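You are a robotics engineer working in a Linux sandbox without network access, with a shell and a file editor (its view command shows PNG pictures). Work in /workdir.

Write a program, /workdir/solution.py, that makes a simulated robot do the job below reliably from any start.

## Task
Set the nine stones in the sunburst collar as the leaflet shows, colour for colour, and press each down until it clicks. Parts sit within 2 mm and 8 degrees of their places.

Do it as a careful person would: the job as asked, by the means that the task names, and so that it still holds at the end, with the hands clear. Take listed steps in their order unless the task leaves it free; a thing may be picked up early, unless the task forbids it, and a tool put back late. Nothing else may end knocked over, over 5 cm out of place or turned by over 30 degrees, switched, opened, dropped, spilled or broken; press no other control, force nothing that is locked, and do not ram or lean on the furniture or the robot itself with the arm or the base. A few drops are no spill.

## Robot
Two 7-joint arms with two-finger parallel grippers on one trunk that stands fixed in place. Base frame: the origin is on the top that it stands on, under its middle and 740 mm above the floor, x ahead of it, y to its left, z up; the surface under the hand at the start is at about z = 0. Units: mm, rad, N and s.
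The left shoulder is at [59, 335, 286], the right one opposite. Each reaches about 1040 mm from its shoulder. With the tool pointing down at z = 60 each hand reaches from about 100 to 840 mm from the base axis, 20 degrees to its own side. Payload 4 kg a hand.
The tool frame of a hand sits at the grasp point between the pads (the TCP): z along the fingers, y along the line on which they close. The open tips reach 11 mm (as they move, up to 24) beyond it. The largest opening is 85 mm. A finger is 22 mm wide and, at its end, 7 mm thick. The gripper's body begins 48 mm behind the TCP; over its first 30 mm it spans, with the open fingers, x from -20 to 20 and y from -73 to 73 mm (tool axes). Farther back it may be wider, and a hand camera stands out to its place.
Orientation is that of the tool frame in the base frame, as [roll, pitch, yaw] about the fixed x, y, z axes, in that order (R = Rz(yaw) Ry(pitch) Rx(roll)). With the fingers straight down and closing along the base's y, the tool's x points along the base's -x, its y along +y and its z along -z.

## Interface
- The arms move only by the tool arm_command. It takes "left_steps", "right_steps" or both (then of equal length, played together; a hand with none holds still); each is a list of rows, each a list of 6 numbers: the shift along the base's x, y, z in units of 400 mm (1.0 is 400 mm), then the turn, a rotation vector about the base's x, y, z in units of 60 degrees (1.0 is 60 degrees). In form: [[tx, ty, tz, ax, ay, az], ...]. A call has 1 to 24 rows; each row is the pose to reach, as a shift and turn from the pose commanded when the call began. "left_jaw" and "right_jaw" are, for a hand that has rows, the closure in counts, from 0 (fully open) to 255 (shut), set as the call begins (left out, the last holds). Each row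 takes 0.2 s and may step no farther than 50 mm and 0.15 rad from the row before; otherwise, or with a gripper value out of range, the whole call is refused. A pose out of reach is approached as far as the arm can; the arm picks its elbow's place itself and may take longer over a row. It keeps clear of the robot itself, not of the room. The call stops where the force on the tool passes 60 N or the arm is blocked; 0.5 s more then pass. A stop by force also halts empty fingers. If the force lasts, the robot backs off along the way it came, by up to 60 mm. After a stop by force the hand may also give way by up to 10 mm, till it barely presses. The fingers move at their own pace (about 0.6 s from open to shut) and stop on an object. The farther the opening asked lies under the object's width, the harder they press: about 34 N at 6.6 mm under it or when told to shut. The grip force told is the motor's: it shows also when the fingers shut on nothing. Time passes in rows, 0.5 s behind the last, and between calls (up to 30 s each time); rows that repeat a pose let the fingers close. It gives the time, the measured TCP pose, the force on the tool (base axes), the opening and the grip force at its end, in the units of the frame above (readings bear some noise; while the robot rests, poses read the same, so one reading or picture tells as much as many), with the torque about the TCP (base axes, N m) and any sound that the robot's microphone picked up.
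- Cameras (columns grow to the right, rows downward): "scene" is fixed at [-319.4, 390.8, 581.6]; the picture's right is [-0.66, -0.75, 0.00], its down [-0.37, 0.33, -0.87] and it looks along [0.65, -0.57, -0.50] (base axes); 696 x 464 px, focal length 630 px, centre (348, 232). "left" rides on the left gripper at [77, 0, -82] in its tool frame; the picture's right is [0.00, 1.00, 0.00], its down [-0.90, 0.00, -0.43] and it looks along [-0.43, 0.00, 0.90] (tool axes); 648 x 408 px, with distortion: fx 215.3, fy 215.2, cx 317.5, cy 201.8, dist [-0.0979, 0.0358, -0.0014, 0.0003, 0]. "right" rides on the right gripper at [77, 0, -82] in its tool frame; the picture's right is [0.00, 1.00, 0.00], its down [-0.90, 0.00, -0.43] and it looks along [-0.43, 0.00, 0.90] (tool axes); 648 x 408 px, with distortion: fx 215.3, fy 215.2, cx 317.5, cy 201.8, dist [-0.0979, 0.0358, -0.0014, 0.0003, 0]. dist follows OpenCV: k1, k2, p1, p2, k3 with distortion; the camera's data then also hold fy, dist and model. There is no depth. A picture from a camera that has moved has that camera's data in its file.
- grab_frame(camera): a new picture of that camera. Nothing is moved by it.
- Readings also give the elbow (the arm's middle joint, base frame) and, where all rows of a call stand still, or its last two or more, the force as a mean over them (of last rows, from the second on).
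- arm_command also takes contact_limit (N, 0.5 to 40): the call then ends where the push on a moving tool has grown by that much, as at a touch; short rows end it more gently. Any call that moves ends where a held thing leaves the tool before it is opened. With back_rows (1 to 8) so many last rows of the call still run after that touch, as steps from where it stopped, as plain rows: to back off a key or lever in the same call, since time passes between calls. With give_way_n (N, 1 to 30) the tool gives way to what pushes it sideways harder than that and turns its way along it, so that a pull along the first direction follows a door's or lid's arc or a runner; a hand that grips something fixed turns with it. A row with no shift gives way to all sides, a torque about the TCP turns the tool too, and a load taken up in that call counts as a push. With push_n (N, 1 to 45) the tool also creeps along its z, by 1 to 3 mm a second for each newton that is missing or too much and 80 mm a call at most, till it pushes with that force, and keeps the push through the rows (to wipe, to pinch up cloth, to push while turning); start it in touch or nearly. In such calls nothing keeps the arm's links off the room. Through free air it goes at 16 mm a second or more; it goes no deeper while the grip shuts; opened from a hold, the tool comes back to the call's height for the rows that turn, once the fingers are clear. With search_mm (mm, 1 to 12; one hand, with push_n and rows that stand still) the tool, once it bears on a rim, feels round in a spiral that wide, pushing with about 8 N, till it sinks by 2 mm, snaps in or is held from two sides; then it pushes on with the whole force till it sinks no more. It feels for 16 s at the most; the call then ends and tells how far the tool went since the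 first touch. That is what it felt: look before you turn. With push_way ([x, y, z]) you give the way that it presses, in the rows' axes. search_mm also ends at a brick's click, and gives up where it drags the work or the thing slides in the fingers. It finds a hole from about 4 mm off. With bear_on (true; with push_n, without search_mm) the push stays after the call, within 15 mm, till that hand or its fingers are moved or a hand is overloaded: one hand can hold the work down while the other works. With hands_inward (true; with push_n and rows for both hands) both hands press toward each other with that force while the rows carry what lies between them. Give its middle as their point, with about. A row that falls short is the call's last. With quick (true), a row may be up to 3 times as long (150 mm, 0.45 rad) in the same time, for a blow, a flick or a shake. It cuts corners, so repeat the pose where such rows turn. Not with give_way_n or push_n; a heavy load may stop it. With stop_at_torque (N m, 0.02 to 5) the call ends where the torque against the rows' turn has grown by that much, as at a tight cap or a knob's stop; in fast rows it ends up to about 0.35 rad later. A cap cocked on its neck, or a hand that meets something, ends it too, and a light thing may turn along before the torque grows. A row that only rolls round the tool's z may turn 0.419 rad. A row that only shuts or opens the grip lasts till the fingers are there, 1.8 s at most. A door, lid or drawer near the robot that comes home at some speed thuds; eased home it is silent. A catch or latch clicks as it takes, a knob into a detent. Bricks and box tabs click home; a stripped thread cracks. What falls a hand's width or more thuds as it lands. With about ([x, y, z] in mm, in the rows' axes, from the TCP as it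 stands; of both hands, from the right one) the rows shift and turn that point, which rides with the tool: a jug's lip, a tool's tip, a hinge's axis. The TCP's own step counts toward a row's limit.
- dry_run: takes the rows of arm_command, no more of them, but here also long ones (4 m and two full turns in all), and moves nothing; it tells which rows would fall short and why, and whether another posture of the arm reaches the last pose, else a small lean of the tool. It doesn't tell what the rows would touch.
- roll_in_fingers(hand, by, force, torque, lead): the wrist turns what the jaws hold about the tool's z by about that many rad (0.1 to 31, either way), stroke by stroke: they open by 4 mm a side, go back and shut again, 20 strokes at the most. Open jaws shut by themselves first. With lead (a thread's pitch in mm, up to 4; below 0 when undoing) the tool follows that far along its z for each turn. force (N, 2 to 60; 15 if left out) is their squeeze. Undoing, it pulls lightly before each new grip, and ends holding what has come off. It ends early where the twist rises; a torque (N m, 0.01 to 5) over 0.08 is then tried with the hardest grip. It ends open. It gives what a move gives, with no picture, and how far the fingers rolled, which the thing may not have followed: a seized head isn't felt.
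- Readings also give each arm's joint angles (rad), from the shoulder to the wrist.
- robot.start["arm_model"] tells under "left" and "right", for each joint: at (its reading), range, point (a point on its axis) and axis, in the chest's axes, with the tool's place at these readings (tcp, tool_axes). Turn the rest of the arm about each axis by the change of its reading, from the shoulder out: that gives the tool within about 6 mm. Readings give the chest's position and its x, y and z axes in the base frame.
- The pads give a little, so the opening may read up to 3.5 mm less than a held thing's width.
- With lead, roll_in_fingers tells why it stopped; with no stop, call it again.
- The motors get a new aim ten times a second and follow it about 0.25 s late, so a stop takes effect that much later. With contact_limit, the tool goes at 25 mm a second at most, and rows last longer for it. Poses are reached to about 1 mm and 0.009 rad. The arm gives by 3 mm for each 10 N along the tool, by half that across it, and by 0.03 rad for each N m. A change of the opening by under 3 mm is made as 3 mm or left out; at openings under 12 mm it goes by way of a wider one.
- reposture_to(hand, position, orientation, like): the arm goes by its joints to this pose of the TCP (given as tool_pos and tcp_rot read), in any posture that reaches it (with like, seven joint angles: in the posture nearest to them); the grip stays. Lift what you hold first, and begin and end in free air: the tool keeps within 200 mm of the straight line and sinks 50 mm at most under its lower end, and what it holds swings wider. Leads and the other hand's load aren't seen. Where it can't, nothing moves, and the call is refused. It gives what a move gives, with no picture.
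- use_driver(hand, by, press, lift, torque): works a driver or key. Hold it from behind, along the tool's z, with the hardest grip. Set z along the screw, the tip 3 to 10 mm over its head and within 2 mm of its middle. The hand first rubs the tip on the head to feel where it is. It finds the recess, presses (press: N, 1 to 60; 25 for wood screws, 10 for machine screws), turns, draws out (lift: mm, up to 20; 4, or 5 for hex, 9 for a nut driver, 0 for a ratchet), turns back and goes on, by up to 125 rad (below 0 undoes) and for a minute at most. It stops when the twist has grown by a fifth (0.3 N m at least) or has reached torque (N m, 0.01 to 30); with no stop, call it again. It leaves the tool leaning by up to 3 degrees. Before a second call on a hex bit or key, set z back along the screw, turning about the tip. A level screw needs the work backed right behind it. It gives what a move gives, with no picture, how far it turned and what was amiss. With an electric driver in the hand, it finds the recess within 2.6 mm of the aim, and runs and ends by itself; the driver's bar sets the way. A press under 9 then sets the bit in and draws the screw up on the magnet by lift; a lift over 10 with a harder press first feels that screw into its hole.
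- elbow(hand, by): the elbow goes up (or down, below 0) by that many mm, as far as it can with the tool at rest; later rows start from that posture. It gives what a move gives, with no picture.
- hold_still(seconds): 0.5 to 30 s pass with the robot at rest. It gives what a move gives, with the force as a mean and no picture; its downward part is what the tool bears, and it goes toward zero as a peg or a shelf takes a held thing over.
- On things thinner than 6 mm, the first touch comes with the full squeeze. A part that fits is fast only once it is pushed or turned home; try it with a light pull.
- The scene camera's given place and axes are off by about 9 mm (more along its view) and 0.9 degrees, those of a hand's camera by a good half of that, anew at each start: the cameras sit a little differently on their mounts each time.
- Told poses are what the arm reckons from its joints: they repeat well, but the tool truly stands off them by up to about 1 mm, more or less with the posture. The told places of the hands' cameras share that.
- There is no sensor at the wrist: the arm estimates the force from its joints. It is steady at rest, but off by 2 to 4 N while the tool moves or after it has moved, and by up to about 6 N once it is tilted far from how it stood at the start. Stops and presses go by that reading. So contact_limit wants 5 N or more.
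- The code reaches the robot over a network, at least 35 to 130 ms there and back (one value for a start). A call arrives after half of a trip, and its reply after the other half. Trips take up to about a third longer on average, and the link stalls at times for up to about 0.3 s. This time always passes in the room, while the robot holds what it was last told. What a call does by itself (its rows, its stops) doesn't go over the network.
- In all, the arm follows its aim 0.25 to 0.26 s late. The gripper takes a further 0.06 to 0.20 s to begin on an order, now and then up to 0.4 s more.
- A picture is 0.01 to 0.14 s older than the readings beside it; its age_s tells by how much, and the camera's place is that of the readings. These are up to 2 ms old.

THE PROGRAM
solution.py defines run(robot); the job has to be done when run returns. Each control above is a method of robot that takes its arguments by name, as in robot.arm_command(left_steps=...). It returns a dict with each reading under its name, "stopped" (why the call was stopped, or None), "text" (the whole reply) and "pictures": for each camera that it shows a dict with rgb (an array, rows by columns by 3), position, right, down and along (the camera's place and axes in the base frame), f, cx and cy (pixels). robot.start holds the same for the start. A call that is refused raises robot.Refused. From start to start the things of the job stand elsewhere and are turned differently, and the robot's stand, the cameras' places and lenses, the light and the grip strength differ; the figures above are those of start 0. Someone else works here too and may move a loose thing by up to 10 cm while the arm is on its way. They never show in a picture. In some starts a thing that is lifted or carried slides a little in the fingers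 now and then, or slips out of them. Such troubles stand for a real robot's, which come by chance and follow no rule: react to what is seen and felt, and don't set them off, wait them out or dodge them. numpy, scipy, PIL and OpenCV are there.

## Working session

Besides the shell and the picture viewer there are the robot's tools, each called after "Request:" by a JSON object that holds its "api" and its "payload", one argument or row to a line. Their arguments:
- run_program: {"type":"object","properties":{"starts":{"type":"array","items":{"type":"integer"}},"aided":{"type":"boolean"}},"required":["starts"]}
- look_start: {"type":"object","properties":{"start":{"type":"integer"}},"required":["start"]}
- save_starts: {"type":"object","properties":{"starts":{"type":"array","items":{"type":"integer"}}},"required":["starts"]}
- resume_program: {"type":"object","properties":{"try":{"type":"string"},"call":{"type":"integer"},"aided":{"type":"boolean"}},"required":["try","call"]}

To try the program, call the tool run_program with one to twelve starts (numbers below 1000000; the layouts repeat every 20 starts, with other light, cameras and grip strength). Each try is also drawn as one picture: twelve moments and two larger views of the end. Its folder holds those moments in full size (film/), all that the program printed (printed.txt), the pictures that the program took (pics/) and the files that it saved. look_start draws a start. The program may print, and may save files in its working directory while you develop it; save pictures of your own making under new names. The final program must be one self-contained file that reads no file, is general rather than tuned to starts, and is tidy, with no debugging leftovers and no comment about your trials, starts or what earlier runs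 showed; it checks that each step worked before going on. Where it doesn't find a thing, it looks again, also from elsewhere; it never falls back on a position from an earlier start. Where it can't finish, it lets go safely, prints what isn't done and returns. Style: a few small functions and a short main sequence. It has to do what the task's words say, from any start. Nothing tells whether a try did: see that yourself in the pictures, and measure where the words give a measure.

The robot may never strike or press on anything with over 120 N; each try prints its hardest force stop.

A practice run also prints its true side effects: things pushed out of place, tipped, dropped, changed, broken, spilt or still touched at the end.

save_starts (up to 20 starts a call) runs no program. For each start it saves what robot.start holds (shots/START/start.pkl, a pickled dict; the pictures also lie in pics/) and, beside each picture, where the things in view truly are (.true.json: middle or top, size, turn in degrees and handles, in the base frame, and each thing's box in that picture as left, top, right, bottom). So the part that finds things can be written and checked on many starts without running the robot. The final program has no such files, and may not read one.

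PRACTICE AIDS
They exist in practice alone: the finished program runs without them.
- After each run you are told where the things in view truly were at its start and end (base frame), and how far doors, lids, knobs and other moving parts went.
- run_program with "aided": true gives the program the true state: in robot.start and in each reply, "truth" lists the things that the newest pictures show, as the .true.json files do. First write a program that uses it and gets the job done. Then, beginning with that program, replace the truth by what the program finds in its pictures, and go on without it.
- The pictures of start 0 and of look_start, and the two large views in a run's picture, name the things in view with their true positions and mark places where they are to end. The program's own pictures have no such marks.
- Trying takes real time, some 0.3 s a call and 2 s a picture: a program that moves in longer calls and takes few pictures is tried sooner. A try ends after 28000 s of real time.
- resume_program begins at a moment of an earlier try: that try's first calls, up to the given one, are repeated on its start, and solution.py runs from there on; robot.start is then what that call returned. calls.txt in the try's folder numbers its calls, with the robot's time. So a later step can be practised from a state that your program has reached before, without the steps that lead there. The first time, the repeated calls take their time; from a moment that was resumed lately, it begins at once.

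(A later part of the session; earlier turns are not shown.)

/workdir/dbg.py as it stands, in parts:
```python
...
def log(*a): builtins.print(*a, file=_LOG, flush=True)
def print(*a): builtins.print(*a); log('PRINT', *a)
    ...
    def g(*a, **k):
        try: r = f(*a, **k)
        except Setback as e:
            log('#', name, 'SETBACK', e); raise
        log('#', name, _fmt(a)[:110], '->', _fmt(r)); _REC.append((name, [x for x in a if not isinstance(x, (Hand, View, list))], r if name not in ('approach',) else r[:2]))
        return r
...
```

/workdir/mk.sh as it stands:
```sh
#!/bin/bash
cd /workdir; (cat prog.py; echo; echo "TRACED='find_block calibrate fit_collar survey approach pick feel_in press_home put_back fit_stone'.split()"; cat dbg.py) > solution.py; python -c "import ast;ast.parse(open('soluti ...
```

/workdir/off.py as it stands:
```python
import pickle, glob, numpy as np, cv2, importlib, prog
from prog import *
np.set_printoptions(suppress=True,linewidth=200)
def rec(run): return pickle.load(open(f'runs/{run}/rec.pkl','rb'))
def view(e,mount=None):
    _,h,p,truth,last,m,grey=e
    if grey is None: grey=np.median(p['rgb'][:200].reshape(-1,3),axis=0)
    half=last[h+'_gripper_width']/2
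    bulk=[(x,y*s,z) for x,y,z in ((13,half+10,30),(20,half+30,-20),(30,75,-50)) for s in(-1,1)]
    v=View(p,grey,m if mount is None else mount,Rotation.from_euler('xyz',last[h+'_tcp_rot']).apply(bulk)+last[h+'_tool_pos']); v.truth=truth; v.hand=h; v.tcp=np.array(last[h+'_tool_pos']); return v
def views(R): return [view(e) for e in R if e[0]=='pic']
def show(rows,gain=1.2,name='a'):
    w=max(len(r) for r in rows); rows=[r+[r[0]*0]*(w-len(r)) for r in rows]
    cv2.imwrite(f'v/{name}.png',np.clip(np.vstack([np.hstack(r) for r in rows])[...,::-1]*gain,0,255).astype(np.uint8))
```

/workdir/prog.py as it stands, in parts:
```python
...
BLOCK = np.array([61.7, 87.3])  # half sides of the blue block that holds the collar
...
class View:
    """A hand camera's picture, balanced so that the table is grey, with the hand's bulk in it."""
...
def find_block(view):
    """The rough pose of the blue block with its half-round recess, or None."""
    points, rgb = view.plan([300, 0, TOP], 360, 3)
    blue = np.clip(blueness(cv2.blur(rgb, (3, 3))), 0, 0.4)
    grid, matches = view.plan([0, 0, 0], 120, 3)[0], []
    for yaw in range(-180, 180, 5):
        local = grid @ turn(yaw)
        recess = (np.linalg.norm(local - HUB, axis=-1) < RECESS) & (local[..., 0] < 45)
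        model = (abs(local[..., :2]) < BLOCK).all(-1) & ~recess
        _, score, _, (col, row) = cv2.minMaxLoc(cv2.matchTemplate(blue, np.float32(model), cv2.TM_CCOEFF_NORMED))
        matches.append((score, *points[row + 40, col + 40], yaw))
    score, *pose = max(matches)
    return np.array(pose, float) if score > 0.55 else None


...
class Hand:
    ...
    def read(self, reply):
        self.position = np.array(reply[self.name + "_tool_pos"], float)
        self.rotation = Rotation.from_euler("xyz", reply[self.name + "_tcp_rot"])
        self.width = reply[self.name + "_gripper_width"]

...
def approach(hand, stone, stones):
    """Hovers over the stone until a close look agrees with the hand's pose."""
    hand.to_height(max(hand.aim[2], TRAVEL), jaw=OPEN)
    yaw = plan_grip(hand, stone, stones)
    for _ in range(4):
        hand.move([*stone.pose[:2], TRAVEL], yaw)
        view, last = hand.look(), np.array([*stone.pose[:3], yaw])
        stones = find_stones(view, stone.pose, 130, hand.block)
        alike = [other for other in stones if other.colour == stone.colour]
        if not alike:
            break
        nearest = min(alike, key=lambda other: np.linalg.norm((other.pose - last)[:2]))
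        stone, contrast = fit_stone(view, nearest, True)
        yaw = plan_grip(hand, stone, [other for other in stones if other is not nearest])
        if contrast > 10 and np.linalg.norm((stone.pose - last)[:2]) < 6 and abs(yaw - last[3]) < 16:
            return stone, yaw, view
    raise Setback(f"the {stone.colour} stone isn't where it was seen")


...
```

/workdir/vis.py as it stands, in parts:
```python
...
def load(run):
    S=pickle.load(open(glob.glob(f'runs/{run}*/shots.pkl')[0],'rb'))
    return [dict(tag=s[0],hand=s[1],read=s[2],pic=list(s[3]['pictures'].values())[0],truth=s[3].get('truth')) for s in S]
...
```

```bash
cd /workdir && python - <<'E'
s=open('prog.py').read()
s=s.replace("""        model = (abs(local[..., :2]) < BLOCK).all(-1) & ~recess
        _, score, _, (col, row) = cv2.minMaxLoc(cv2.matchTemplate(blue, np.float32(model), cv2.TM_CCOEFF_NORMED))
""","""        model = (abs(local[..., :2]) < BLOCK).all(-1) & ~recess
        contrast = np.float32(model / model.sum() - ~model / (~model).sum())
        _, score, _, (col, row) = cv2.minMaxLoc(cv2.matchTemplate(blue, contrast, cv2.TM_CCORR))
""").replace("if score > 0.55 else","if score > 0.18 else").replace("abs(yaw - last[3]) < 16","abs(yaw - last[3]) < 40")
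open('prog.py','w').write(s)
E
python - <<'E'
import vis,prog,numpy as np,builtins
RUNS=['009']+[f'010_start{s}/../010_start{s}' for s in (2,3,4,5,6,7,9,10,12,13,14,15)]
def mx(a):
    r=builtins.max(a); print(round(r[0],2),end=' '); return r
prog.max=mx
for run in RUNS:
    S=vis.load(run); c=[t for t in S[0]['truth'] if t['name']=='sunburst collar'][0]['centre']
    for s in S:
        if s['tag']=='survey':
            p=s['pic']; print((prog.find_block(prog.View(p,np.median(p['rgb'][:200].reshape(-1,3),0),np.zeros(6),None))-[*c,0])[[0,1,3]],end=' ')
    print()
E
cat > ana.py <<'E'
import sys,re
from off import *
def runs(pat): return sorted([g.split('/')[1] for p in pat for g in glob.glob(f'runs/{p}*/rec.pkl')],key=lambda s:(s[:3],int(s.split('start')[1].split('_')[0])))
def placements(run):
    R=rec(run); out=[]; lev={}; cur=None; pic=None
    for e in R:
        if e[0]=='pic': pic=e
        if e[0]=='move' and e[2] and e[1] not in lev: lev[e[1]]=e[3][e[1]+'_tool_pos'][2]
        if e[0]=='pick': cur=dict(run=run,colour=e[1][0][0],grip=e[2],touch=[],press=[],hand=pic[1],w=None); out.append(cur)
        if e[0]=='fit_collar': cur['collar']=e[2]; cur['pic']=pic
        if e[0]=='move' and cur and e[2] and 'collar' in cur and not cur.get('done'):
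            p=np.array(e[3][e[1]+'_tool_pos']); z=p[2]-lev[e[1]]-cur['grip'][3]
            (cur['touch'] if e[2]==7 else cur['press']).append((round(z,1),'snap' in e[3]['text'],p)); cur['w']=cur['w'] or e[3][e[1]+'_gripper_width']
        if e[0] in('press_home','put_back'): cur['done']=e[0]
    return out
if __name__=='__main__':
    for run in runs(sys.argv[1:]):
        P=placements(run); L=open(f'runs/{run}/log.txt').read()
        print(run,' '.join(p['colour'][0]+'%.1f'%p['grip'][3]+'('+','.join(str(t[0])+'*'*t[1] for t in p['touch'])+'|'+','.join(str(t[0])+'*'*t[1] for t in p['press'])+')' for p in P))
        for l in L.split('\n'):
            if l.startswith(('PRINT','Traceback')): print('     ',l[:140])
E
./mk.sh
```

```text
0.23 [-3. -3.  0.] 0.21 [-6.  0.  0.] 
0.23 [-2. -2.  0.] 0.25 [4. 1. 0.] 
0.25 [ 1. -7.  0.] 0.24 [-2. -1.  0.] 
0.25 [ 0. -2.  0.] 0.25 [ 6. -5.  0.] 
0.25 [10.  2.  0.] 0.23 [ 1. -4.  0.] 
0.24 [-2. -1.  0.] 0.25 [4. 2. 0.] 
0.22 [-3.  1.  0.] 0.25 [ -3. -11.   0.] 
0.24 [-3.  1.  0.] 0.24 [3. 1. 0.] 
0.21 [ -5. -12.  -5.] 0.24 [-2.  0.  0.] 
0.23 [ 5. -2.  0.] 0.21 [-1.  1.  0.] 
0.21 [-6. -3.  0.] 0.23 [3. 0. 0.] 
0.26 [-2.  8.  0.] 0.22 [-2. -4.  0.] 
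0.25 [-5. -1.  0.] 0.24 [-2. -7.  0.] 
```

Request:
{"api": "run_program", "payload": {
  "starts": [0,1,2,4,5,9,10,12],
  "aided": true
}}

```text
start 0: the program crashed; ended at 33 s after 19 calls; force stops 0; side effects: none; picture: runs/013_start0/film.png
truly, at the start (base frame, mm): round stone middle [365.0, 140.0, 10.0], turned -96.0 degrees; square stone middle [296.0, -271.0, 10.0], turned -115.0 degrees; square stone middle [272.0, 104.0, 10.0], turned -39.0 degrees; square stone middle [196.0, -275.0, 10.0], turned -79.0 degrees; drop stone middle [195.0, -226.0, 10.0], turned -104.0 degrees; drop stone middle [302.0, 169.0, 10.0], turned -73.0 degrees; drop stone middle [245.0, -221.0, 10.0], turned -59.0 degrees; drop stone middle [247.0, -272.0, 10.0], turned -64.0 degrees; drop stone middle [255.0, 152.0, 10.0], turned -48.0 degrees; spare stone middle [319.0, 122.0, 10.0], turned -84.0 degrees; stone tray middle [310.0, 145.0, 5.0], turned -69.0 degrees; collar leaflet middle [590.0, -22.0, 133.0], turned -80.0 degrees; sunburst collar middle [311.0, -55.0, 27.0], turned -90.0 degrees; spare stone middle [297.0, -220.0, 10.0], turned -68.0 degrees; stone tray middle [245.0, -248.0, 5.0], turned -88.0 degrees; spare bead middle [365.0, -381.0, 11.0], turned -90.0 degrees
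truly, at the end (base frame, mm): round stone middle [365.0, 140.0, 10.0], turned -96.0 degrees; square stone middle [296.0, -271.0, 10.0], turned -115.0 degrees; square stone middle [272.0, 104.0, 10.0], turned -39.0 degrees; square stone middle [196.0, -275.0, 10.0], turned -79.0 degrees; drop stone middle [195.0, -226.0, 10.0], turned -104.0 degrees; drop stone middle [302.0, 169.0, 10.0], turned -73.0 degrees; drop stone middle [245.0, -221.0, 10.0], turned -59.0 degrees; drop stone middle [247.0, -272.0, 10.0], turned -64.0 degrees; drop stone middle [255.0, 152.0, 10.0], turned -48.0 degrees; spare stone middle [297.0, -220.0, 10.0], turned -68.0 degrees; spare bead middle [365.0, -381.0, 11.0], turned -90.0 degrees; stone tray middle [245.0, -248.0, 5.0], turned -88.0 degrees; ribbed bead middle [315.0, -381.0, 8.0], turned -90.0 degrees; sunburst collar middle [311.0, -55.0, 27.0], turned -90.0 degrees; bead tray middle [315.0, -405.0, 5.0], turned -90.0 degrees; ring bead middle [365.0, -429.0, 8.0], turned -90.0 degrees
Traceback (most recent call last):
  File "solution.py", line 634, in run
    try: _run(_Robot(robot))
         ~~~~^^^^^^^^^^^^^^^
  File "solution.py", line 571, in run
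    bench.prepare()
    ~~~~~~~~~~~~~^^
  File "solution.py", line 536, in prepare
    self.stones[hand] = survey(hand)
                        ~~~~~~^^^^^^
  File "solution.py", line 602, in g
    try: r = f(*a, **k)
             ~^^^^^^^^^
  File "solution.py", line 397, in survey
    hand.move(spot, 0, 20, jaw=OPEN)
    ~~~~~~~~~^^^^^^^^^^^^^^^^^^^^^^^
  File "solution.py", line 316, in move
    self.settle(reply["stopped"])
    ~~~~~~~~~~~^^^^^^^^^^^^^^^^^^
  File "solution.py", line 326, in settle
    raise Setback(stopped or f"the {self.name} arm fell short")
<run_path>.Setback: the left arm fell short

start 1: the program crashed; ended at 374 s after 258 calls; force stops 0; side effects: none; picture: runs/013_start1/film.png
truly, at the start (base frame, mm): round stone middle [271.0, 194.0, 10.0], turned -127.0 degrees; square stone middle [235.0, -169.0, 10.0], turned -129.0 degrees; square stone middle [173.0, 211.0, 10.0], turned -70.0 degrees; square stone middle [137.0, -148.0, 10.0], turned -93.0 degrees; drop stone middle [148.0, -101.0, 10.0], turned -118.0 degrees; drop stone middle [232.0, 251.0, 10.0], turned -104.0 degrees; drop stone middle [197.0, -108.0, 10.0], turned -73.0 degrees; drop stone middle [187.0, -158.0, 10.0], turned -78.0 degrees; drop stone middle [182.0, 261.0, 10.0], turned -79.0 degrees; collar leaflet middle [521.0, 37.0, 133.0], turned -94.0 degrees; sunburst collar middle [261.0, 45.0, 27.0], turned -90.0 degrees; spare stone middle [248.0, -119.0, 10.0], turned -82.0 degrees; stone tray middle [191.0, -134.0, 5.0], turned -102.0 degrees; spare stone middle [222.0, 203.0, 10.0], turned -115.0 degrees; stone tray middle [226.0, 227.0, 5.0], turned -100.0 degrees; spare bead middle [315.0, -281.0, 11.0], turned -90.0 degrees
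truly, at the end (base frame, mm): round stone middle [295.0, 46.0, 33.0], turned -140.0 degrees; square stone middle [276.0, 17.0, 34.0], turned -90.0 degrees; square stone middle [261.0, 46.0, 33.0], turned -90.0 degrees; square stone middle [276.0, 74.0, 33.0], turned -89.0 degrees; drop stone middle [276.0, 106.0, 33.0], turned -88.0 degrees; drop stone middle [246.0, 82.0, 33.0], turned -90.0 degrees; drop stone middle [197.0, -108.0, 10.0], turned -73.0 degrees; drop stone middle [187.0, -157.0, 10.0], turned -78.0 degrees; drop stone middle [279.0, 235.0, 10.0], turned -80.0 degrees; stone tray middle [227.0, 228.0, 5.0], turned -100.0 degrees; spare stone middle [222.0, 204.0, 10.0], turned -115.0 degrees; sunburst collar middle [261.0, 46.0, 27.0], turned -90.0 degrees; polishing cloth middle [158.0, 703.0, 16.0], its own corners [[74.0, 737.0, 1.0], [54.0, 655.0, 2.0], [224.0, 705.0, 1.0], [195.0, 828.0, 1.0]], 32% lying open; spare stone middle [248.0, -119.0, 10.0], turned -82.0 degrees; collar leaflet middle [521.0, 37.0, 133.0], turned -94.0 degrees; stone tray middle [191.0, -134.0, 5.0], turned -102.0 degrees
Setback: the white stone isn't where it was seen
Setback: the white stone isn't where it was seen
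Setback: the black stone doesn't click
Setback: the right arm fell short
Setback: the right arm fell short
Setback: the right arm fell short
Setback: the right arm fell short
Setback: the right arm fell short
Setback: the purple stone isn't where it was seen
Setback: the purple stone isn't where it was seen
Setback: the purple stone isn't where it was seen
Setback: the purple stone isn't where it was seen
Setback: the purple stone isn't where it was seen
Setback: the purple stone isn't where it was seen
Setback: the teal stone isn't where it was seen
Setback: the teal stone has moved
Traceback (most recent call last):
  File "solution.py", line 575, in run
    bench.fill(seat)
    ~~~~~~~~~~^^^^^^
  File "solution.py", line 553, in fill
    grip = pick(hand, stone, self.stones[hand])
  File "solution.py", line 602, in g
    try: r = f(*a, **k)
             ~^^^^^^^^^
  File "solution.py", line 455, in pick
    raise Setback(f"the {stone.colour} stone has moved")
<run_path>.Setback: the teal stone has moved

During handling of the above exception, another exception occurred:

Traceback (most recent call last):
  File "solution.py", line 634, in run
    try: _run(_Robot(robot))
         ~~~~^^^^^^^^^^^^^^^
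  File "solution.py", line 579, in run
    bench.clear()
    ~~~~~~~~~~~^^
  File "solution.py", line 566, in clear
    let_go(self.active)
    ~~~~~~^^^^^^^^^^^^^
  File "solution.py", line 489, in let_go
    hand.to_height(TRAVEL)
    ~~~~~~~~~~~~~~^^^^^^^^
  File "solution.py", line 329, in to_height
    return self.move([*self.aim[:2], z], **how)
           ~~~~~~~~~^^^^^^^^^^^^^^^^^^^^^^^^^^^
  File "solution.py", line 316, in move
    self.settle(reply["stopped"])
    ~~~~~~~~~~~^^^^^^^^^^^^^^^^^^
  File "solution.py", line 326, in settle
    raise Setback(stopped or f"the {self.name} arm fell short")
<run_path>.Setback: the right arm fell short

start 2: the program crashed; ended at 35 s after 19 calls; force stops 0; side effects: none; picture: runs/013_start2/film.png
truly, at the start (base frame, mm): round stone middle [361.0, 125.0, 10.0], turned -129.0 degrees; square stone middle [382.0, -262.0, 10.0], turned -106.0 degrees; square stone middle [263.0, 145.0, 10.0], turned -72.0 degrees; square stone middle [283.0, -281.0, 10.0], turned -70.0 degrees; drop stone middle [275.0, -233.0, 10.0], turned -95.0 degrees; drop stone middle [323.0, 183.0, 10.0], turned -106.0 degrees; drop stone middle [324.0, -221.0, 10.0], turned -51.0 degrees; drop stone middle [333.0, -270.0, 10.0], turned -55.0 degrees; drop stone middle [274.0, 195.0, 10.0], turned -81.0 degrees; collar leaflet middle [572.0, 38.0, 133.0], turned -94.0 degrees; spare stone middle [375.0, -212.0, 10.0], turned -59.0 degrees; spare stone middle [312.0, 135.0, 10.0], turned -117.0 degrees; stone tray middle [317.0, 159.0, 5.0], turned -102.0 degrees; stone tray middle [328.0, -247.0, 5.0], turned -79.0 degrees; spare bead middle [365.0, -381.0, 11.0], turned -90.0 degrees; ribbed bead middle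 [315.0, -381.0, 8.0], turned -90.0 degrees
truly, at the end (base frame, mm): round stone middle [361.0, 125.0, 10.0], turned -129.0 degrees; square stone middle [382.0, -262.0, 10.0], turned -106.0 degrees; square stone middle [263.0, 145.0, 10.0], turned -72.0 degrees; square stone middle [283.0, -281.0, 10.0], turned -70.0 degrees; drop stone middle [275.0, -233.0, 10.0], turned -95.0 degrees; drop stone middle [323.0, 183.0, 10.0], turned -106.0 degrees; drop stone middle [324.0, -221.0, 10.0], turned -51.0 degrees; drop stone middle [333.0, -270.0, 10.0], turned -55.0 degrees; drop stone middle [274.0, 195.0, 10.0], turned -81.0 degrees; spare stone middle [375.0, -212.0, 10.0], turned -59.0 degrees; stone tray middle [328.0, -247.0, 5.0], turned -79.0 degrees; spare bead middle [365.0, -381.0, 11.0], turned -90.0 degrees; ribbed bead middle [315.0, -381.0, 8.0], turned -90.0 degrees; sunburst collar middle [311.0, -55.0, 27.0], turned -90.0 degrees; bead tray middle [315.0, -405.0, 5.0], turned -90.0 degrees; ring bead middle [365.0, -429.0, 8.0], turned -90.0 degrees
Traceback (most recent call last):
  File "solution.py", line 634, in run
    try: _run(_Robot(robot))
         ~~~~^^^^^^^^^^^^^^^
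  File "solution.py", line 571, in run
    bench.prepare()
    ~~~~~~~~~~~~~^^
  File "solution.py", line 536, in prepare
    self.stones[hand] = survey(hand)
                        ~~~~~~^^^^^^
  File "solution.py", line 602, in g
    try: r = f(*a, **k)
             ~^^^^^^^^^
  File "solution.py", line 397, in survey
    hand.move(spot, 0, 20, jaw=OPEN)
    ~~~~~~~~~^^^^^^^^^^^^^^^^^^^^^^^
  File "solution.py", line 316, in move
    self.settle(reply["stopped"])
    ~~~~~~~~~~~^^^^^^^^^^^^^^^^^^
  File "solution.py", line 326, in settle
    raise Setback(stopped or f"the {self.name} arm fell short")
<run_path>.Setback: the left arm fell short

start 4: the program crashed; ended at 313 s after 223 calls; force stops 0; side effects: none; picture: runs/013_start4/film.png
truly, at the start (base frame, mm): round stone middle [324.0, 127.0, 10.0], turned -118.0 degrees; square stone middle [297.0, -265.0, 10.0], turned -111.0 degrees; square stone middle [224.0, 128.0, 10.0], turned -60.0 degrees; square stone middle [198.0, -276.0, 10.0], turned -74.0 degrees; drop stone middle [194.0, -227.0, 10.0], turned -99.0 degrees; drop stone middle [276.0, 177.0, 10.0], turned -94.0 degrees; drop stone middle [243.0, -219.0, 10.0], turned -55.0 degrees; drop stone middle [249.0, -269.0, 10.0], turned -60.0 degrees; drop stone middle [226.0, 179.0, 10.0], turned -70.0 degrees; collar leaflet middle [521.0, 60.0, 133.0], turned -91.0 degrees; spare stone middle [274.0, 127.0, 10.0], turned -105.0 degrees; stone tray middle [275.0, 152.0, 5.0], turned -90.0 degrees; sunburst collar middle [261.0, -55.0, 27.0], turned -90.0 degrees; spare stone middle [295.0, -213.0, 10.0], turned -64.0 degrees; stone tray middle [245.0, -245.0, 5.0], turned -84.0 degrees; spare bead middle [315.0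, -381.0, 11.0], turned -90.0 degrees
truly, at the end (base frame, mm): round stone middle [295.0, -54.0, 33.0], turned -118.0 degrees; square stone middle [277.0, -83.0, 33.0], turned -90.0 degrees; square stone middle [261.0, -54.0, 33.0], turned -91.0 degrees; square stone middle [276.0, -26.0, 33.0], turned 0.0 degrees; drop stone middle [234.0, -54.0, 33.0], turned -87.0 degrees; drop stone middle [246.0, -91.0, 33.0], turned -91.0 degrees; drop stone middle [276.0, -115.0, 34.0], turned -88.0 degrees; drop stone middle [246.0, -18.0, 33.0], turned -90.0 degrees; drop stone middle [276.0, 6.0, 33.0], turned -91.0 degrees; sunburst collar middle [261.0, -54.0, 27.0], turned -90.0 degrees; spare stone middle [295.0, -215.0, 10.0], turned -64.0 degrees; stone tray middle [245.0, -247.0, 5.0], turned -84.0 degrees; spare stone middle [274.0, 128.0, 10.0], turned -105.0 degrees; stone tray middle [275.0, 153.0, 5.0], turned -90.0 degrees; ribbed bead middle [265.0, -381.0, 8.0], turned -90.0 degrees; charm bar middle [260.0, -542.0, 94.0], turned -90.0 degrees
Setback: the left arm fell short
Traceback (most recent call last):
  File "solution.py", line 575, in run
    bench.fill(seat)
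    ~~~~~~~~~~^^^^^^
  File "solution.py", line 560, in fill
    press_home(hand, seat)
    ~~~~~~~~~~^^^^^^^^^^^^
  File "solution.py", line 602, in g
    try: r = f(*a, **k)
             ~^^^^^^^^^
  File "solution.py", line 495, in press_home
    hand.to_height(hand.aim[2] - 16, step=1, limit=28)
    ~~~~~~~~~~~~~~^^^^^^^^^^^^^^^^^^^^^^^^^^^^^^^^^^^^
  File "solution.py", line 329, in to_height
    return self.move([*self.aim[:2], z], **how)
           ~~~~~~~~~^^^^^^^^^^^^^^^^^^^^^^^^^^^
  File "solution.py", line 316, in move
    self.settle(reply["stopped"])
    ~~~~~~~~~~~^^^^^^^^^^^^^^^^^^
  File "solution.py", line 326, in settle
    raise Setback(stopped or f"the {self.name} arm fell short")
<run_path>.Setback: the left arm fell short

During handling of the above exception, another exception occurred:

Traceback (most recent call last):
  File "solution.py", line 634, in run
    try: _run(_Robot(robot))
         ~~~~^^^^^^^^^^^^^^^
  File "solution.py", line 579, in run
    bench.clear()
    ~~~~~~~~~~~^^
  File "solution.py", line 566, in clear
    let_go(self.active)
    ~~~~~~^^^^^^^^^^^^^
  File "solution.py", line 489, in let_go
    hand.to_height(TRAVEL)
    ~~~~~~~~~~~~~~^^^^^^^^
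  File "solution.py", line 329, in to_height
    return self.move([*self.aim[:2], z], **how)
           ~~~~~~~~~^^^^^^^^^^^^^^^^^^^^^^^^^^^
  File "solution.py", line 316, in move
    self.settle(reply["stopped"])
    ~~~~~~~~~~~^^^^^^^^^^^^^^^^^^
  File "solution.py", line 326, in settle
    raise Setback(stopped or f"the {self.name} arm fell short")
<run_path>.Setback: the left arm fell short

start 5: the program ran to its end; ended at 383 s after 273 calls; force stops 0; side effects: none; picture: runs/013_start5/film.png
truly, at the start (base frame, mm): round stone middle [284.0, 169.0, 10.0], turned -107.0 degrees; square stone middle [412.0, -201.0, 10.0], turned -113.0 degrees; square stone middle [185.0, 151.0, 10.0], turned -50.0 degrees; square stone middle [313.0, -208.0, 10.0], turned -77.0 degrees; drop stone middle [311.0, -159.0, 10.0], turned -102.0 degrees; drop stone middle [227.0, 209.0, 10.0], turned -84.0 degrees; drop stone middle [360.0, -153.0, 10.0], turned -58.0 degrees; drop stone middle [363.0, -203.0, 10.0], turned -62.0 degrees; drop stone middle [177.0, 202.0, 10.0], turned -59.0 degrees; spare stone middle [412.0, -150.0, 10.0], turned -66.0 degrees; collar leaflet middle [604.0, 41.0, 133.0], turned -90.0 degrees; stone tray middle [361.0, -179.0, 5.0], turned -86.0 degrees; sunburst collar middle [311.0, -5.0, 27.0], turned -90.0 degrees; spare stone middle [234.0, 160.0, 10.0], turned -95.0 degrees; stone tray middle [230.0, 185.0, 5.0], turned -80.0 degrees; spare bead middle [365.0, -331.0, 11.0], turned -90.0 degrees
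truly, at the end (base frame, mm): round stone middle [345.0, -5.0, 33.0], turned -121.0 degrees; square stone middle [327.0, -34.0, 33.0], turned -90.0 degrees; square stone middle [311.0, -5.0, 33.0], turned -90.0 degrees; square stone middle [326.0, 24.0, 33.0], turned -91.0 degrees; drop stone middle [326.0, 55.0, 33.0], turned -90.0 degrees; drop stone middle [296.0, -42.0, 33.0], turned -89.0 degrees; drop stone middle [284.0, -5.0, 33.0], turned -90.0 degrees; drop stone middle [296.0, 32.0, 33.0], turned -91.0 degrees; drop stone middle [326.0, -65.0, 33.0], turned -89.0 degrees; sunburst collar middle [311.0, -5.0, 27.0], turned -90.0 degrees; spare stone middle [413.0, -151.0, 10.0], turned -66.0 degrees; spare stone middle [234.0, 161.0, 10.0], turned -95.0 degrees; collar leaflet middle [604.0, 41.0, 133.0], turned -90.0 degrees; stone tray middle [361.0, -180.0, 5.0], turned -86.0 degrees; polishing cloth middle [209.0, 653.0, 16.0], its own corners [[124.0, 687.0, 1.0], [104.0, 605.0, 2.0], [274.0, 655.0, 1.0], [245.0, 778.0, 1.0]], 32% lying open; stone tray middle [230.0, 185.0, 5.0], turned -80.0 degrees
Setback: the white stone isn't where it was seen
Setback: the black stone isn't where it was seen
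Setback: the teal stone isn't where it was seen

start 9: the program ran to its end; ended at 322 s after 238 calls; force stops 0; side effects: none; picture: runs/013_start9/film.png
truly, at the start (base frame, mm): round stone middle [295.0, 123.0, 10.0], turned -142.0 degrees; square stone middle [249.0, -249.0, 10.0], turned -120.0 degrees; square stone middle [204.0, 165.0, 10.0], turned -85.0 degrees; square stone middle [149.0, -244.0, 10.0], turned -84.0 degrees; drop stone middle [153.0, -195.0, 10.0], turned -109.0 degrees; drop stone middle [271.0, 189.0, 10.0], turned -119.0 degrees; drop stone middle [202.0, -195.0, 10.0], turned -64.0 degrees; drop stone middle [200.0, -245.0, 10.0], turned -69.0 degrees; drop stone middle [226.0, 211.0, 10.0], turned -94.0 degrees; collar leaflet middle [511.0, -75.0, 133.0], turned -94.0 degrees; sunburst collar middle [261.0, -55.0, 27.0], turned -90.0 degrees; spare stone middle [254.0, -198.0, 10.0], turned -73.0 degrees; spare bead middle [315.0, -381.0, 11.0], turned -90.0 degrees; stone tray middle [200.0, -221.0, 5.0], turned -93.0 degrees; stone tray middle [260.0, 167.0, 5.0], turned -115.0 degrees; spare stone middle [249.0, 144.0, 10.0], turned -130.0 degrees
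truly, at the end (base frame, mm): round stone middle [296.0, -55.0, 33.0], turned -151.0 degrees; square stone middle [277.0, -84.0, 33.0], turned -89.0 degrees; square stone middle [262.0, -55.0, 33.0], turned -91.0 degrees; square stone middle [277.0, -27.0, 33.0], turned 1.0 degrees; drop stone middle [235.0, -55.0, 33.0], turned -90.0 degrees; drop stone middle [246.0, -92.0, 33.0], turned -88.0 degrees; drop stone middle [277.0, -115.0, 33.0], turned -93.0 degrees; drop stone middle [246.0, -19.0, 33.0], turned -92.0 degrees; drop stone middle [277.0, 5.0, 33.0], turned -90.0 degrees; charm bar middle [260.0, -542.0, 94.0], turned -90.0 degrees; sunburst collar middle [262.0, -55.0, 27.0], turned -90.0 degrees; collar leaflet middle [511.0, -75.0, 133.0], turned -94.0 degrees; spare bead middle [265.0, -429.0, 10.0], turned -90.0 degrees; barrel bead middle [215.0, -429.0, 10.0], turned -90.0 degrees; ring bead middle [315.0, -429.0, 8.0], turned -90.0 degrees; bead tray middle [265.0, -405.0, 5.0], turned -90.0 degrees
Setback: the red stone isn't where it was seen
Setback: the black stone isn't where it was seen

start 10: the program crashed; ended at 79 s after 37 calls; force stops 0; side effects: none; picture: runs/013_start10/film.png
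truly, at the start (base frame, mm): round stone middle [315.0, 254.0, 10.0], turned -106.0 degrees; square stone middle [374.0, -165.0, 10.0], turned -115.0 degrees; square stone middle [217.0, 234.0, 10.0], turned -48.0 degrees; square stone middle [274.0, -168.0, 10.0], turned -79.0 degrees; drop stone middle [273.0, -119.0, 10.0], turned -104.0 degrees; drop stone middle [257.0, 293.0, 10.0], turned -82.0 degrees; drop stone middle [323.0, -115.0, 10.0], turned -60.0 degrees; drop stone middle [324.0, -166.0, 10.0], turned -64.0 degrees; drop stone middle [208.0, 285.0, 10.0], turned -58.0 degrees; collar leaflet middle [565.0, 25.0, 133.0], turned -80.0 degrees; sunburst collar middle [311.0, 45.0, 27.0], turned -90.0 degrees; spare stone middle [266.0, 244.0, 10.0], turned -93.0 degrees; stone tray middle [261.0, 269.0, 5.0], turned -78.0 degrees; spare stone middle [375.0, -114.0, 10.0], turned -68.0 degrees; stone tray middle [323.0, -142.0, 5.0], turned -88.0 degrees; spare bead middle [365.0, -281.0, 11.0], turned -90.0 degrees
truly, at the end (base frame, mm): round stone middle [315.0, 254.0, 10.0], turned -106.0 degrees; square stone middle [374.0, -165.0, 10.0], turned -115.0 degrees; square stone middle [217.0, 234.0, 10.0], turned -48.0 degrees; square stone middle [274.0, -168.0, 10.0], turned -79.0 degrees; drop stone middle [273.0, -119.0, 10.0], turned -104.0 degrees; drop stone middle [257.0, 293.0, 10.0], turned -82.0 degrees; drop stone middle [323.0, -115.0, 10.0], turned -60.0 degrees; drop stone middle [324.0, -166.0, 10.0], turned -64.0 degrees; drop stone middle [208.0, 285.0, 10.0], turned -58.0 degrees; spare stone middle [266.0, 244.0, 10.0], turned -93.0 degrees; stone tray middle [261.0, 269.0, 5.0], turned -78.0 degrees; sunburst collar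 middle [311.0, 45.0, 27.0], turned -90.0 degrees; collar leaflet middle [565.0, 25.0, 133.0], turned -80.0 degrees; spare stone middle [375.0, -114.0, 10.0], turned -68.0 degrees; polishing cloth middle [209.0, 703.0, 16.0], its own corners [[124.0, 737.0, 1.0], [104.0, 655.0, 2.0], [274.0, 705.0, 1.0], [245.0, 828.0, 1.0]], 32% lying open; stone tray middle [323.0, -142.0, 5.0], turned -88.0 degrees
Traceback (most recent call last):
  File "solution.py", line 634, in run
    try: _run(_Robot(robot))
         ~~~~^^^^^^^^^^^^^^^
  File "solution.py", line 571, in run
    bench.prepare()
    ~~~~~~~~~~~~~^^
  File "solution.py", line 536, in prepare
    self.stones[hand] = survey(hand)
                        ~~~~~~^^^^^^
  File "solution.py", line 602, in g
    try: r = f(*a, **k)
             ~^^^^^^^^^
  File "solution.py", line 397, in survey
    hand.move(spot, 0, 20, jaw=OPEN)
    ~~~~~~~~~^^^^^^^^^^^^^^^^^^^^^^^
  File "solution.py", line 316, in move
    self.settle(reply["stopped"])
    ~~~~~~~~~~~^^^^^^^^^^^^^^^^^^
  File "solution.py", line 326, in settle
    raise Setback(stopped or f"the {self.name} arm fell short")
<run_path>.Setback: the right arm fell short

start 12: the program ran to its end; ended at 349 s after 270 calls; force stops 0; side effects: none; picture: runs/013_start12/film.png
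truly, at the start (base frame, mm): round stone middle [213.0, 143.0, 10.0], turned -89.0 degrees; square stone middle [291.0, -279.0, 10.0], turned -120.0 degrees; square stone middle [124.0, 97.0, 10.0], turned -32.0 degrees; square stone middle [191.0, -273.0, 10.0], turned -84.0 degrees; drop stone middle [195.0, -224.0, 10.0], turned -109.0 degrees; drop stone middle [146.0, 165.0, 10.0], turned -66.0 degrees; drop stone middle [245.0, -225.0, 10.0], turned -65.0 degrees; drop stone middle [242.0, -275.0, 10.0], turned -69.0 degrees; drop stone middle [101.0, 143.0, 10.0], turned -42.0 degrees; collar leaflet middle [475.0, -62.0, 133.0], turned -86.0 degrees; spare stone middle [297.0, -228.0, 10.0], turned -73.0 degrees; charm leaflet middle [459.0, -540.0, 133.0], turned -90.0 degrees; spare bead middle [265.0, -381.0, 11.0], turned -90.0 degrees; stone tray middle [242.0, -251.0, 5.0], turned -93.0 degrees; ring bead middle [265.0, -429.0, 8.0], turned -90.0 degrees; ribbed bead middle [215.0, -381.0, 8.0], turned -90.0 degrees
truly, at the end (base frame, mm): round stone middle [245.0, -56.0, 33.0], turned -104.0 degrees; square stone middle [226.0, -84.0, 33.0], turned -90.0 degrees; square stone middle [211.0, -56.0, 33.0], turned 0.0 degrees; square stone middle [226.0, -27.0, 33.0], turned 0.0 degrees; drop stone middle [184.0, -56.0, 33.0], turned -89.0 degrees; drop stone middle [195.0, -92.0, 33.0], turned -91.0 degrees; drop stone middle [226.0, -116.0, 33.0], turned -91.0 degrees; drop stone middle [195.0, -19.0, 33.0], turned -91.0 degrees; drop stone middle [226.0, 4.0, 33.0], turned -91.0 degrees; collar leaflet middle [475.0, -62.0, 133.0], turned -86.0 degrees; charm bar middle [210.0, -542.0, 94.0], turned -90.0 degrees; sunburst collar middle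 [211.0, -56.0, 27.0], turned -90.0 degrees; charm leaflet middle [459.0, -540.0, 133.0], turned -90.0 degrees; ring bead middle [265.0, -429.0, 8.0], turned -90.0 degrees; spare bead middle [215.0, -429.0, 10.0], turned -90.0 degrees; spare bead middle [265.0, -381.0, 11.0], turned -90.0 degrees
Setback: the white stone isn't where it was seen
Setback: the white stone isn't where it was seen
Setback: the black stone isn't where it was seen
```

```bash
cd /workdir && python ana.py 012 013 | grep -v 'PRINT\|Traceback'; for s in 0 2 10; do grep -B2 Traceback runs/013_start$s/log.txt | head -2| cut -c1-200; done; echo; grep -B4 -m1 'press_home SETBACK' runs/013_start4/log.txt | cut -c1-200;  grep -A3 -m1 'press_home SETBACK' runs/013_start4/log.txt | cut -c1-200; echo; grep -B9 -A6 -m1 "arm fell short" runs/013_start1/log.txt | cut -c1-220
```

```text
012_start3 r4.1(-3.9|-4.4*) w4.3(-3.3|-4.6*) b4.5(-3.6|-4.6*) b4.3(-3.9|-4.7*) p3.9(-3.2|-4.1*) p4.3(-3.7|-4.6*) t4.4(-2.8|-4.7*) t3.6(-1.9|-3.5,4.4*) t4.2(-1.1,-3.3|-4.6*)
013_start0 
013_start1 r4.1(-3.0|-4.4*) w4.2(-3.6|-4.6*) b4.0(-3.1|-4.1*) b4.0(-1.4,-30.8|-4.0,6.6,6.5,6.4) p3.9(-3.1|-4.1*) t4.3(-3.2|-4.5*)
013_start2 
013_start4 r4.3(-3.7|-4.6*) w4.3(-2.6|-4.5*) b3.8(-2.9|-4.0*) b3.9(-3.1|-4.3) p4.2(-3.0|-4.3*) p3.0(-3.0|-3.1,4.9*) t3.6(-2.3|-3.8*) t4.3(-3.4|-4.7*) t4.0(-2.2|-4.4)
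013_start5 r4.4(-3.2|-4.5*) w4.2(-3.2|-4.5*) b3.0(-3.1|-3.2,4.6*) b4.3(-3.7|-4.7) p4.5(-3.4|-5.1*) p3.1(-3.2|-3.3,4.9*) t3.9(-3.0|-4.5*) t3.8(-3.0|-4.3*) t3.9(-0.5,-0.6,-0.7,-0.6,-2.8|-4.0*)
013_start9 r4.1(-2.9|-4.4*) w4.4(-3.0|-4.6*) b4.2(-3.0|-4.4*) b4.1(-3.6|-4.2*) p3.9(-3.0|-3.9*) p4.7(-3.2|-4.9*) t3.9(-3.1|-4.0*) t4.1(-2.8|-4.3*) t4.6(-2.6|-4.8*)
013_start10 
013_start12 r4.1(-2.9|-4.3*) w4.4(-3.1|-4.6*) b4.5(-3.4|-4.7*) b4.0(-2.6|-4.0*) p4.1(-3.4|-4.2*) p3.8(-3.0|-4.1*) t4.5(-3.3|-4.6*) t3.9(-0.3,-0.5,-0.3,-2.7|-3.9*) t4.0(-0.7,-0.5,-0.7,-0.5,-0.6,-0.7,-0.4,-2.3|-4.0*)
19 l t 33.3 [406.8, -230.7, 162.4] yaw 0.0 w 26.5 0.1 F [0.6, 1.8, 0.1]  174 left hand out of reach, approached as far as the arm can: ro
# survey SETBACK the left arm fell short
19 l t 35.2 [408.2, -229.7, 162.1] yaw 0.1 w 26.9 0.0 F [0.5, 1.1, 1.1]  174 left hand out of reach, approached as far as the arm can: ro
# survey SETBACK the left arm fell short
37 r t 78.7 [409.8, 224.6, 164.8] yaw -0.2 w 27.6 0.1 F [-1.7, -0.3, 1.3]  174 right hand out of reach, approached as far as the arm can: r
# survey SETBACK the right arm fell short

219 l t 303.0 [275.5, -113.2, 60.8] yaw -1.0 w 15.6 31.2 F [0.0, -1.1, 0.5]  
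220 l t 305.6 [275.4, -113.5, 55.9] yaw -1.0 w 15.6 31.1 F [0.4, -1.2, 1.1] 7  TOUCH row 9 (
# feel_in (left (teal 15.05 -60.25) ([241.70 -219.40 31.10 38.71] 1.25 0.23 4.00) ((teal 15.05 -60.25))) -> None
221 l t 309.6 [275.3, -114.3, 53.7] yaw -1.1 w 15.6 31.1 F [-3.5, 5.2, 27.4] 28 
# press_home SETBACK the left arm fell short
# press_home SETBACK the left arm fell short
PRINT Setback: the left arm fell short
222 l t 311.9 [275.9, -116.8, 51.8] yaw -1.2 w 25.5 4.4 F [-1.3, 1.1, 20.5]  187
223 l t 312.6 [275.6, -112.8, 63.6] yaw -1.2 w 23.2 0.1 F [-0.9, 0.3, -1.0]  

145 l t 225.8 [329.7, 0.2, 299.6] yaw -0.1 w 27.0 0.1 F [-1.0, -0.7, 1.6]  
146 l t 229.7 [260.5, 479.2, 320.1] yaw 90.0 w 27.0 0.0 F [-1.5, -0.9, 1.2]  
147 r t 233.7 [330.1, -1.0, 301.0] yaw -0.1 w 21.3 0.1 F [1.8, -0.9, -0.3]  
148 r t 235.8 [360.1, 234.5, 170.2] yaw 0.1 w 27.4 0.1 F [-1.6, 1.3, -1.7]  174
149 pic 31
# fit_stone (view31 (purple [228.12 252.42 4.00 0.000]) True) -> ((purple [230.00 251.88 4.00 -17.03]) 49.84)
# fit_stone (view31 (teal [179.02 262.24 4.00 0.000]) True) -> ((teal [180.37 263.22 4.00 22.98]) 41.54)
# survey (right 100 190) -> ((purple [230.00 251.88 4.00 -17.03]) (teal [180.37 263.22 4.00 22.98]) (spare [219.63 203.31 4.00 0.000]))
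150 r t 237.7 [310.1, 290.0, 169.6] yaw 0.0 w 27.4 0.0 F [-0.2, 0.9, -1.5]  174 right hand out of reach, approached as far as the arm can: r
# survey SETBACK the right arm fell short
PRINT Setback: the right arm fell short
151 r t 239.7 [360.4, 235.2, 169.2] yaw -0.0 w 27.4 0.0 F [0.4, 1.7, -0.5]  174
152 pic 32
# fit_stone (view32 (purple [228.31 252.99 4.00 0.000]) True) -> ((purple [230.98 252.12 4.00 -15.27]) 50.50)
# fit_stone (view32 (teal [178.97 262.78 4.00 0.000]) True) -> ((teal [180.15 263.53 4.00 27.49]) 42.66)
# survey (right 100 190) -> ((purple [230.98 252.12 4.00 -15.27]) (teal [180.15 263.53 4.00 27.49]) (spare [219.65 203.67 4.00 0.000]))
```

```bash
cd /workdir && L=runs/013_start1/log.txt; grep -B22 -m1 "press_home SETBACK" $L | cut -c1-150; echo ...; tail -45 $L | grep -v '^ ' | head -20 | cut -c1-210; for s in 1 5 9 12; do echo == $s; grep -B3 "approach SETBACK" runs/013_start$s/log.txt | grep 'pic\|fit_st' | cut -c1-120 | head -12; done
```

```text
120 l t 188.9 [233.4, -169.8, 31.7] yaw -40.5 w 14.1 26.1 F [-0.5, -1.2, 0.6]  255
121 l t 189.9 [233.9, -168.6, 78.3] yaw -40.5 w 14.1 26.0 F [-0.6, 0.6, -1.0]  
# pick (left (black [232.40 -169.26 4.00 -37.03]) ((purple [181.77 -159.90 4.00 -155.42]) (teal [142.92 -106.04 4.00  -> ([233.40 -169.80 31.70 -40.54
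122 l t 191.9 [300.2, 17.5, 77.8] yaw -0.2 w 14.1 25.7 F [-1.3, -0.8, 0.4]  
123 pic 27
# fit_collar (view27 [260.51 45.06 30.00 0.10] ((black 15.30 -28.50) (purple -15.45 36.75) (purple -15.45 -36.75) (teal 15. -> [260.35 44.47 30.00 -0.
124 l t 193.1 [274.7, 16.2, 71.3] yaw 0.2 w 14.1 26.3 F [-0.6, 0.4, 1.4]  
125 l t 193.9 [274.4, 16.2, 60.9] yaw 0.3 w 14.1 25.6 F [-1.5, -1.5, 0.9]  
126 l t 196.1 [275.3, 15.8, 57.0] yaw 0.2 w 14.1 25.9 F [-1.3, -0.3, 1.9] 7  TOUCH row 8 (
# feel_in (left (black 15.30 -28.50) ([233.40 -169.80 31.70 -40.54] 0.36 1.52 4.00) ((black 15.30 -28.50) (purple -15.45 -> None
127 l t 200.0 [276.2, 15.9, 54.4] yaw 0.3 w 14.1 25.6 F [-1.5, 0.0, 2.0] 28  TOUCH row 16 
128 l t 201.0 [275.2, 15.6, 54.1] yaw 0.3 w 20.9 0.0 F [-1.4, -0.9, 1.4]  191
129 l t 201.8 [275.1, 15.8, 78.4] yaw 0.3 w 21.3 0.1 F [-0.5, -1.9, 1.1]  
130 l t 203.2 [275.4, 15.7, 68.3] yaw 0.3 w 0.0 20.6 F [-1.3, 0.6, 1.7]  255
131 l t 206.3 [275.5, 15.4, 65.0] yaw 0.3 w 0.0 16.5 F [-0.6, 0.1, 3.2] 30  TOUCH row 12 
132 l t 207.1 [275.5, 15.6, 77.3] yaw 0.3 w 0.0 20.6 F [-1.5, -0.7, 0.4]  
133 l t 207.9 [275.2, 15.8, 68.5] yaw 0.2 w 0.0 20.5 F [-1.5, -1.1, 0.6]  255
134 l t 211.6 [275.6, 15.8, 64.9] yaw 0.3 w 0.0 15.8 F [-1.2, 0.2, 4.8] 40  TOUCH row 15 
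135 l t 212.4 [275.8, 15.4, 78.4] yaw 0.3 w 0.0 20.6 F [-1.6, 0.0, 0.2]  
136 l t 213.2 [274.9, 16.0, 68.3] yaw 0.1 w 0.0 20.9 F [0.0, -0.6, 1.6]  255
137 l t 216.9 [274.8, 15.6, 64.8] yaw 0.2 w 0.0 16.2 F [-0.6, 0.2, 4.3] 40  TOUCH row 15 
138 l t 217.7 [275.9, 15.5, 77.6] yaw 0.1 w 0.0 20.7 F [-0.3, -1.9, 1.0]  
# press_home SETBACK the black stone doesn't click
...
255 r t 372.0 [181.7, 261.5, 31.7] yaw 8.8 w 27.4 0.0 F [-0.4, 1.0, -1.5]  
256 pic 56
# fit_stone (view56 (teal [181.48 261.20 3.30 9.36])) -> ((teal [181.85 267.79 3.30 -5.00]) 6.19)
# pick SETBACK the teal stone has moved
PRINT Setback: the teal stone has moved
257 r t 373.2 [181.7, 261.5, 31.4] yaw 8.8 w 34.6 0.0 F [-0.4, 1.1, -1.4]  151
258 r t 374.2 [181.3, 260.9, 71.3] yaw 8.9 w 34.6 0.1 F [-1.4, 1.1, 0.6]   right hand out of reach, approached as far as the arm can: r
Traceback (most recent call last):
<run_path>.Setback: the teal stone has moved

During handling of the above exception, another exception occurred:

Traceback (most recent call last):
<run_path>.Setback: the right arm fell short

== 1
61 pic 15
67 pic 17
188 pic 39
194 pic 41
200 pic 43
206 pic 45
212 pic 47
218 pic 49
244 pic 54
== 5
71 pic 20
94 pic 24
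186 pic 37
== 9
42 pic 12
114 pic 24
== 12
61 pic 15
67 pic 17
92 pic 22
```

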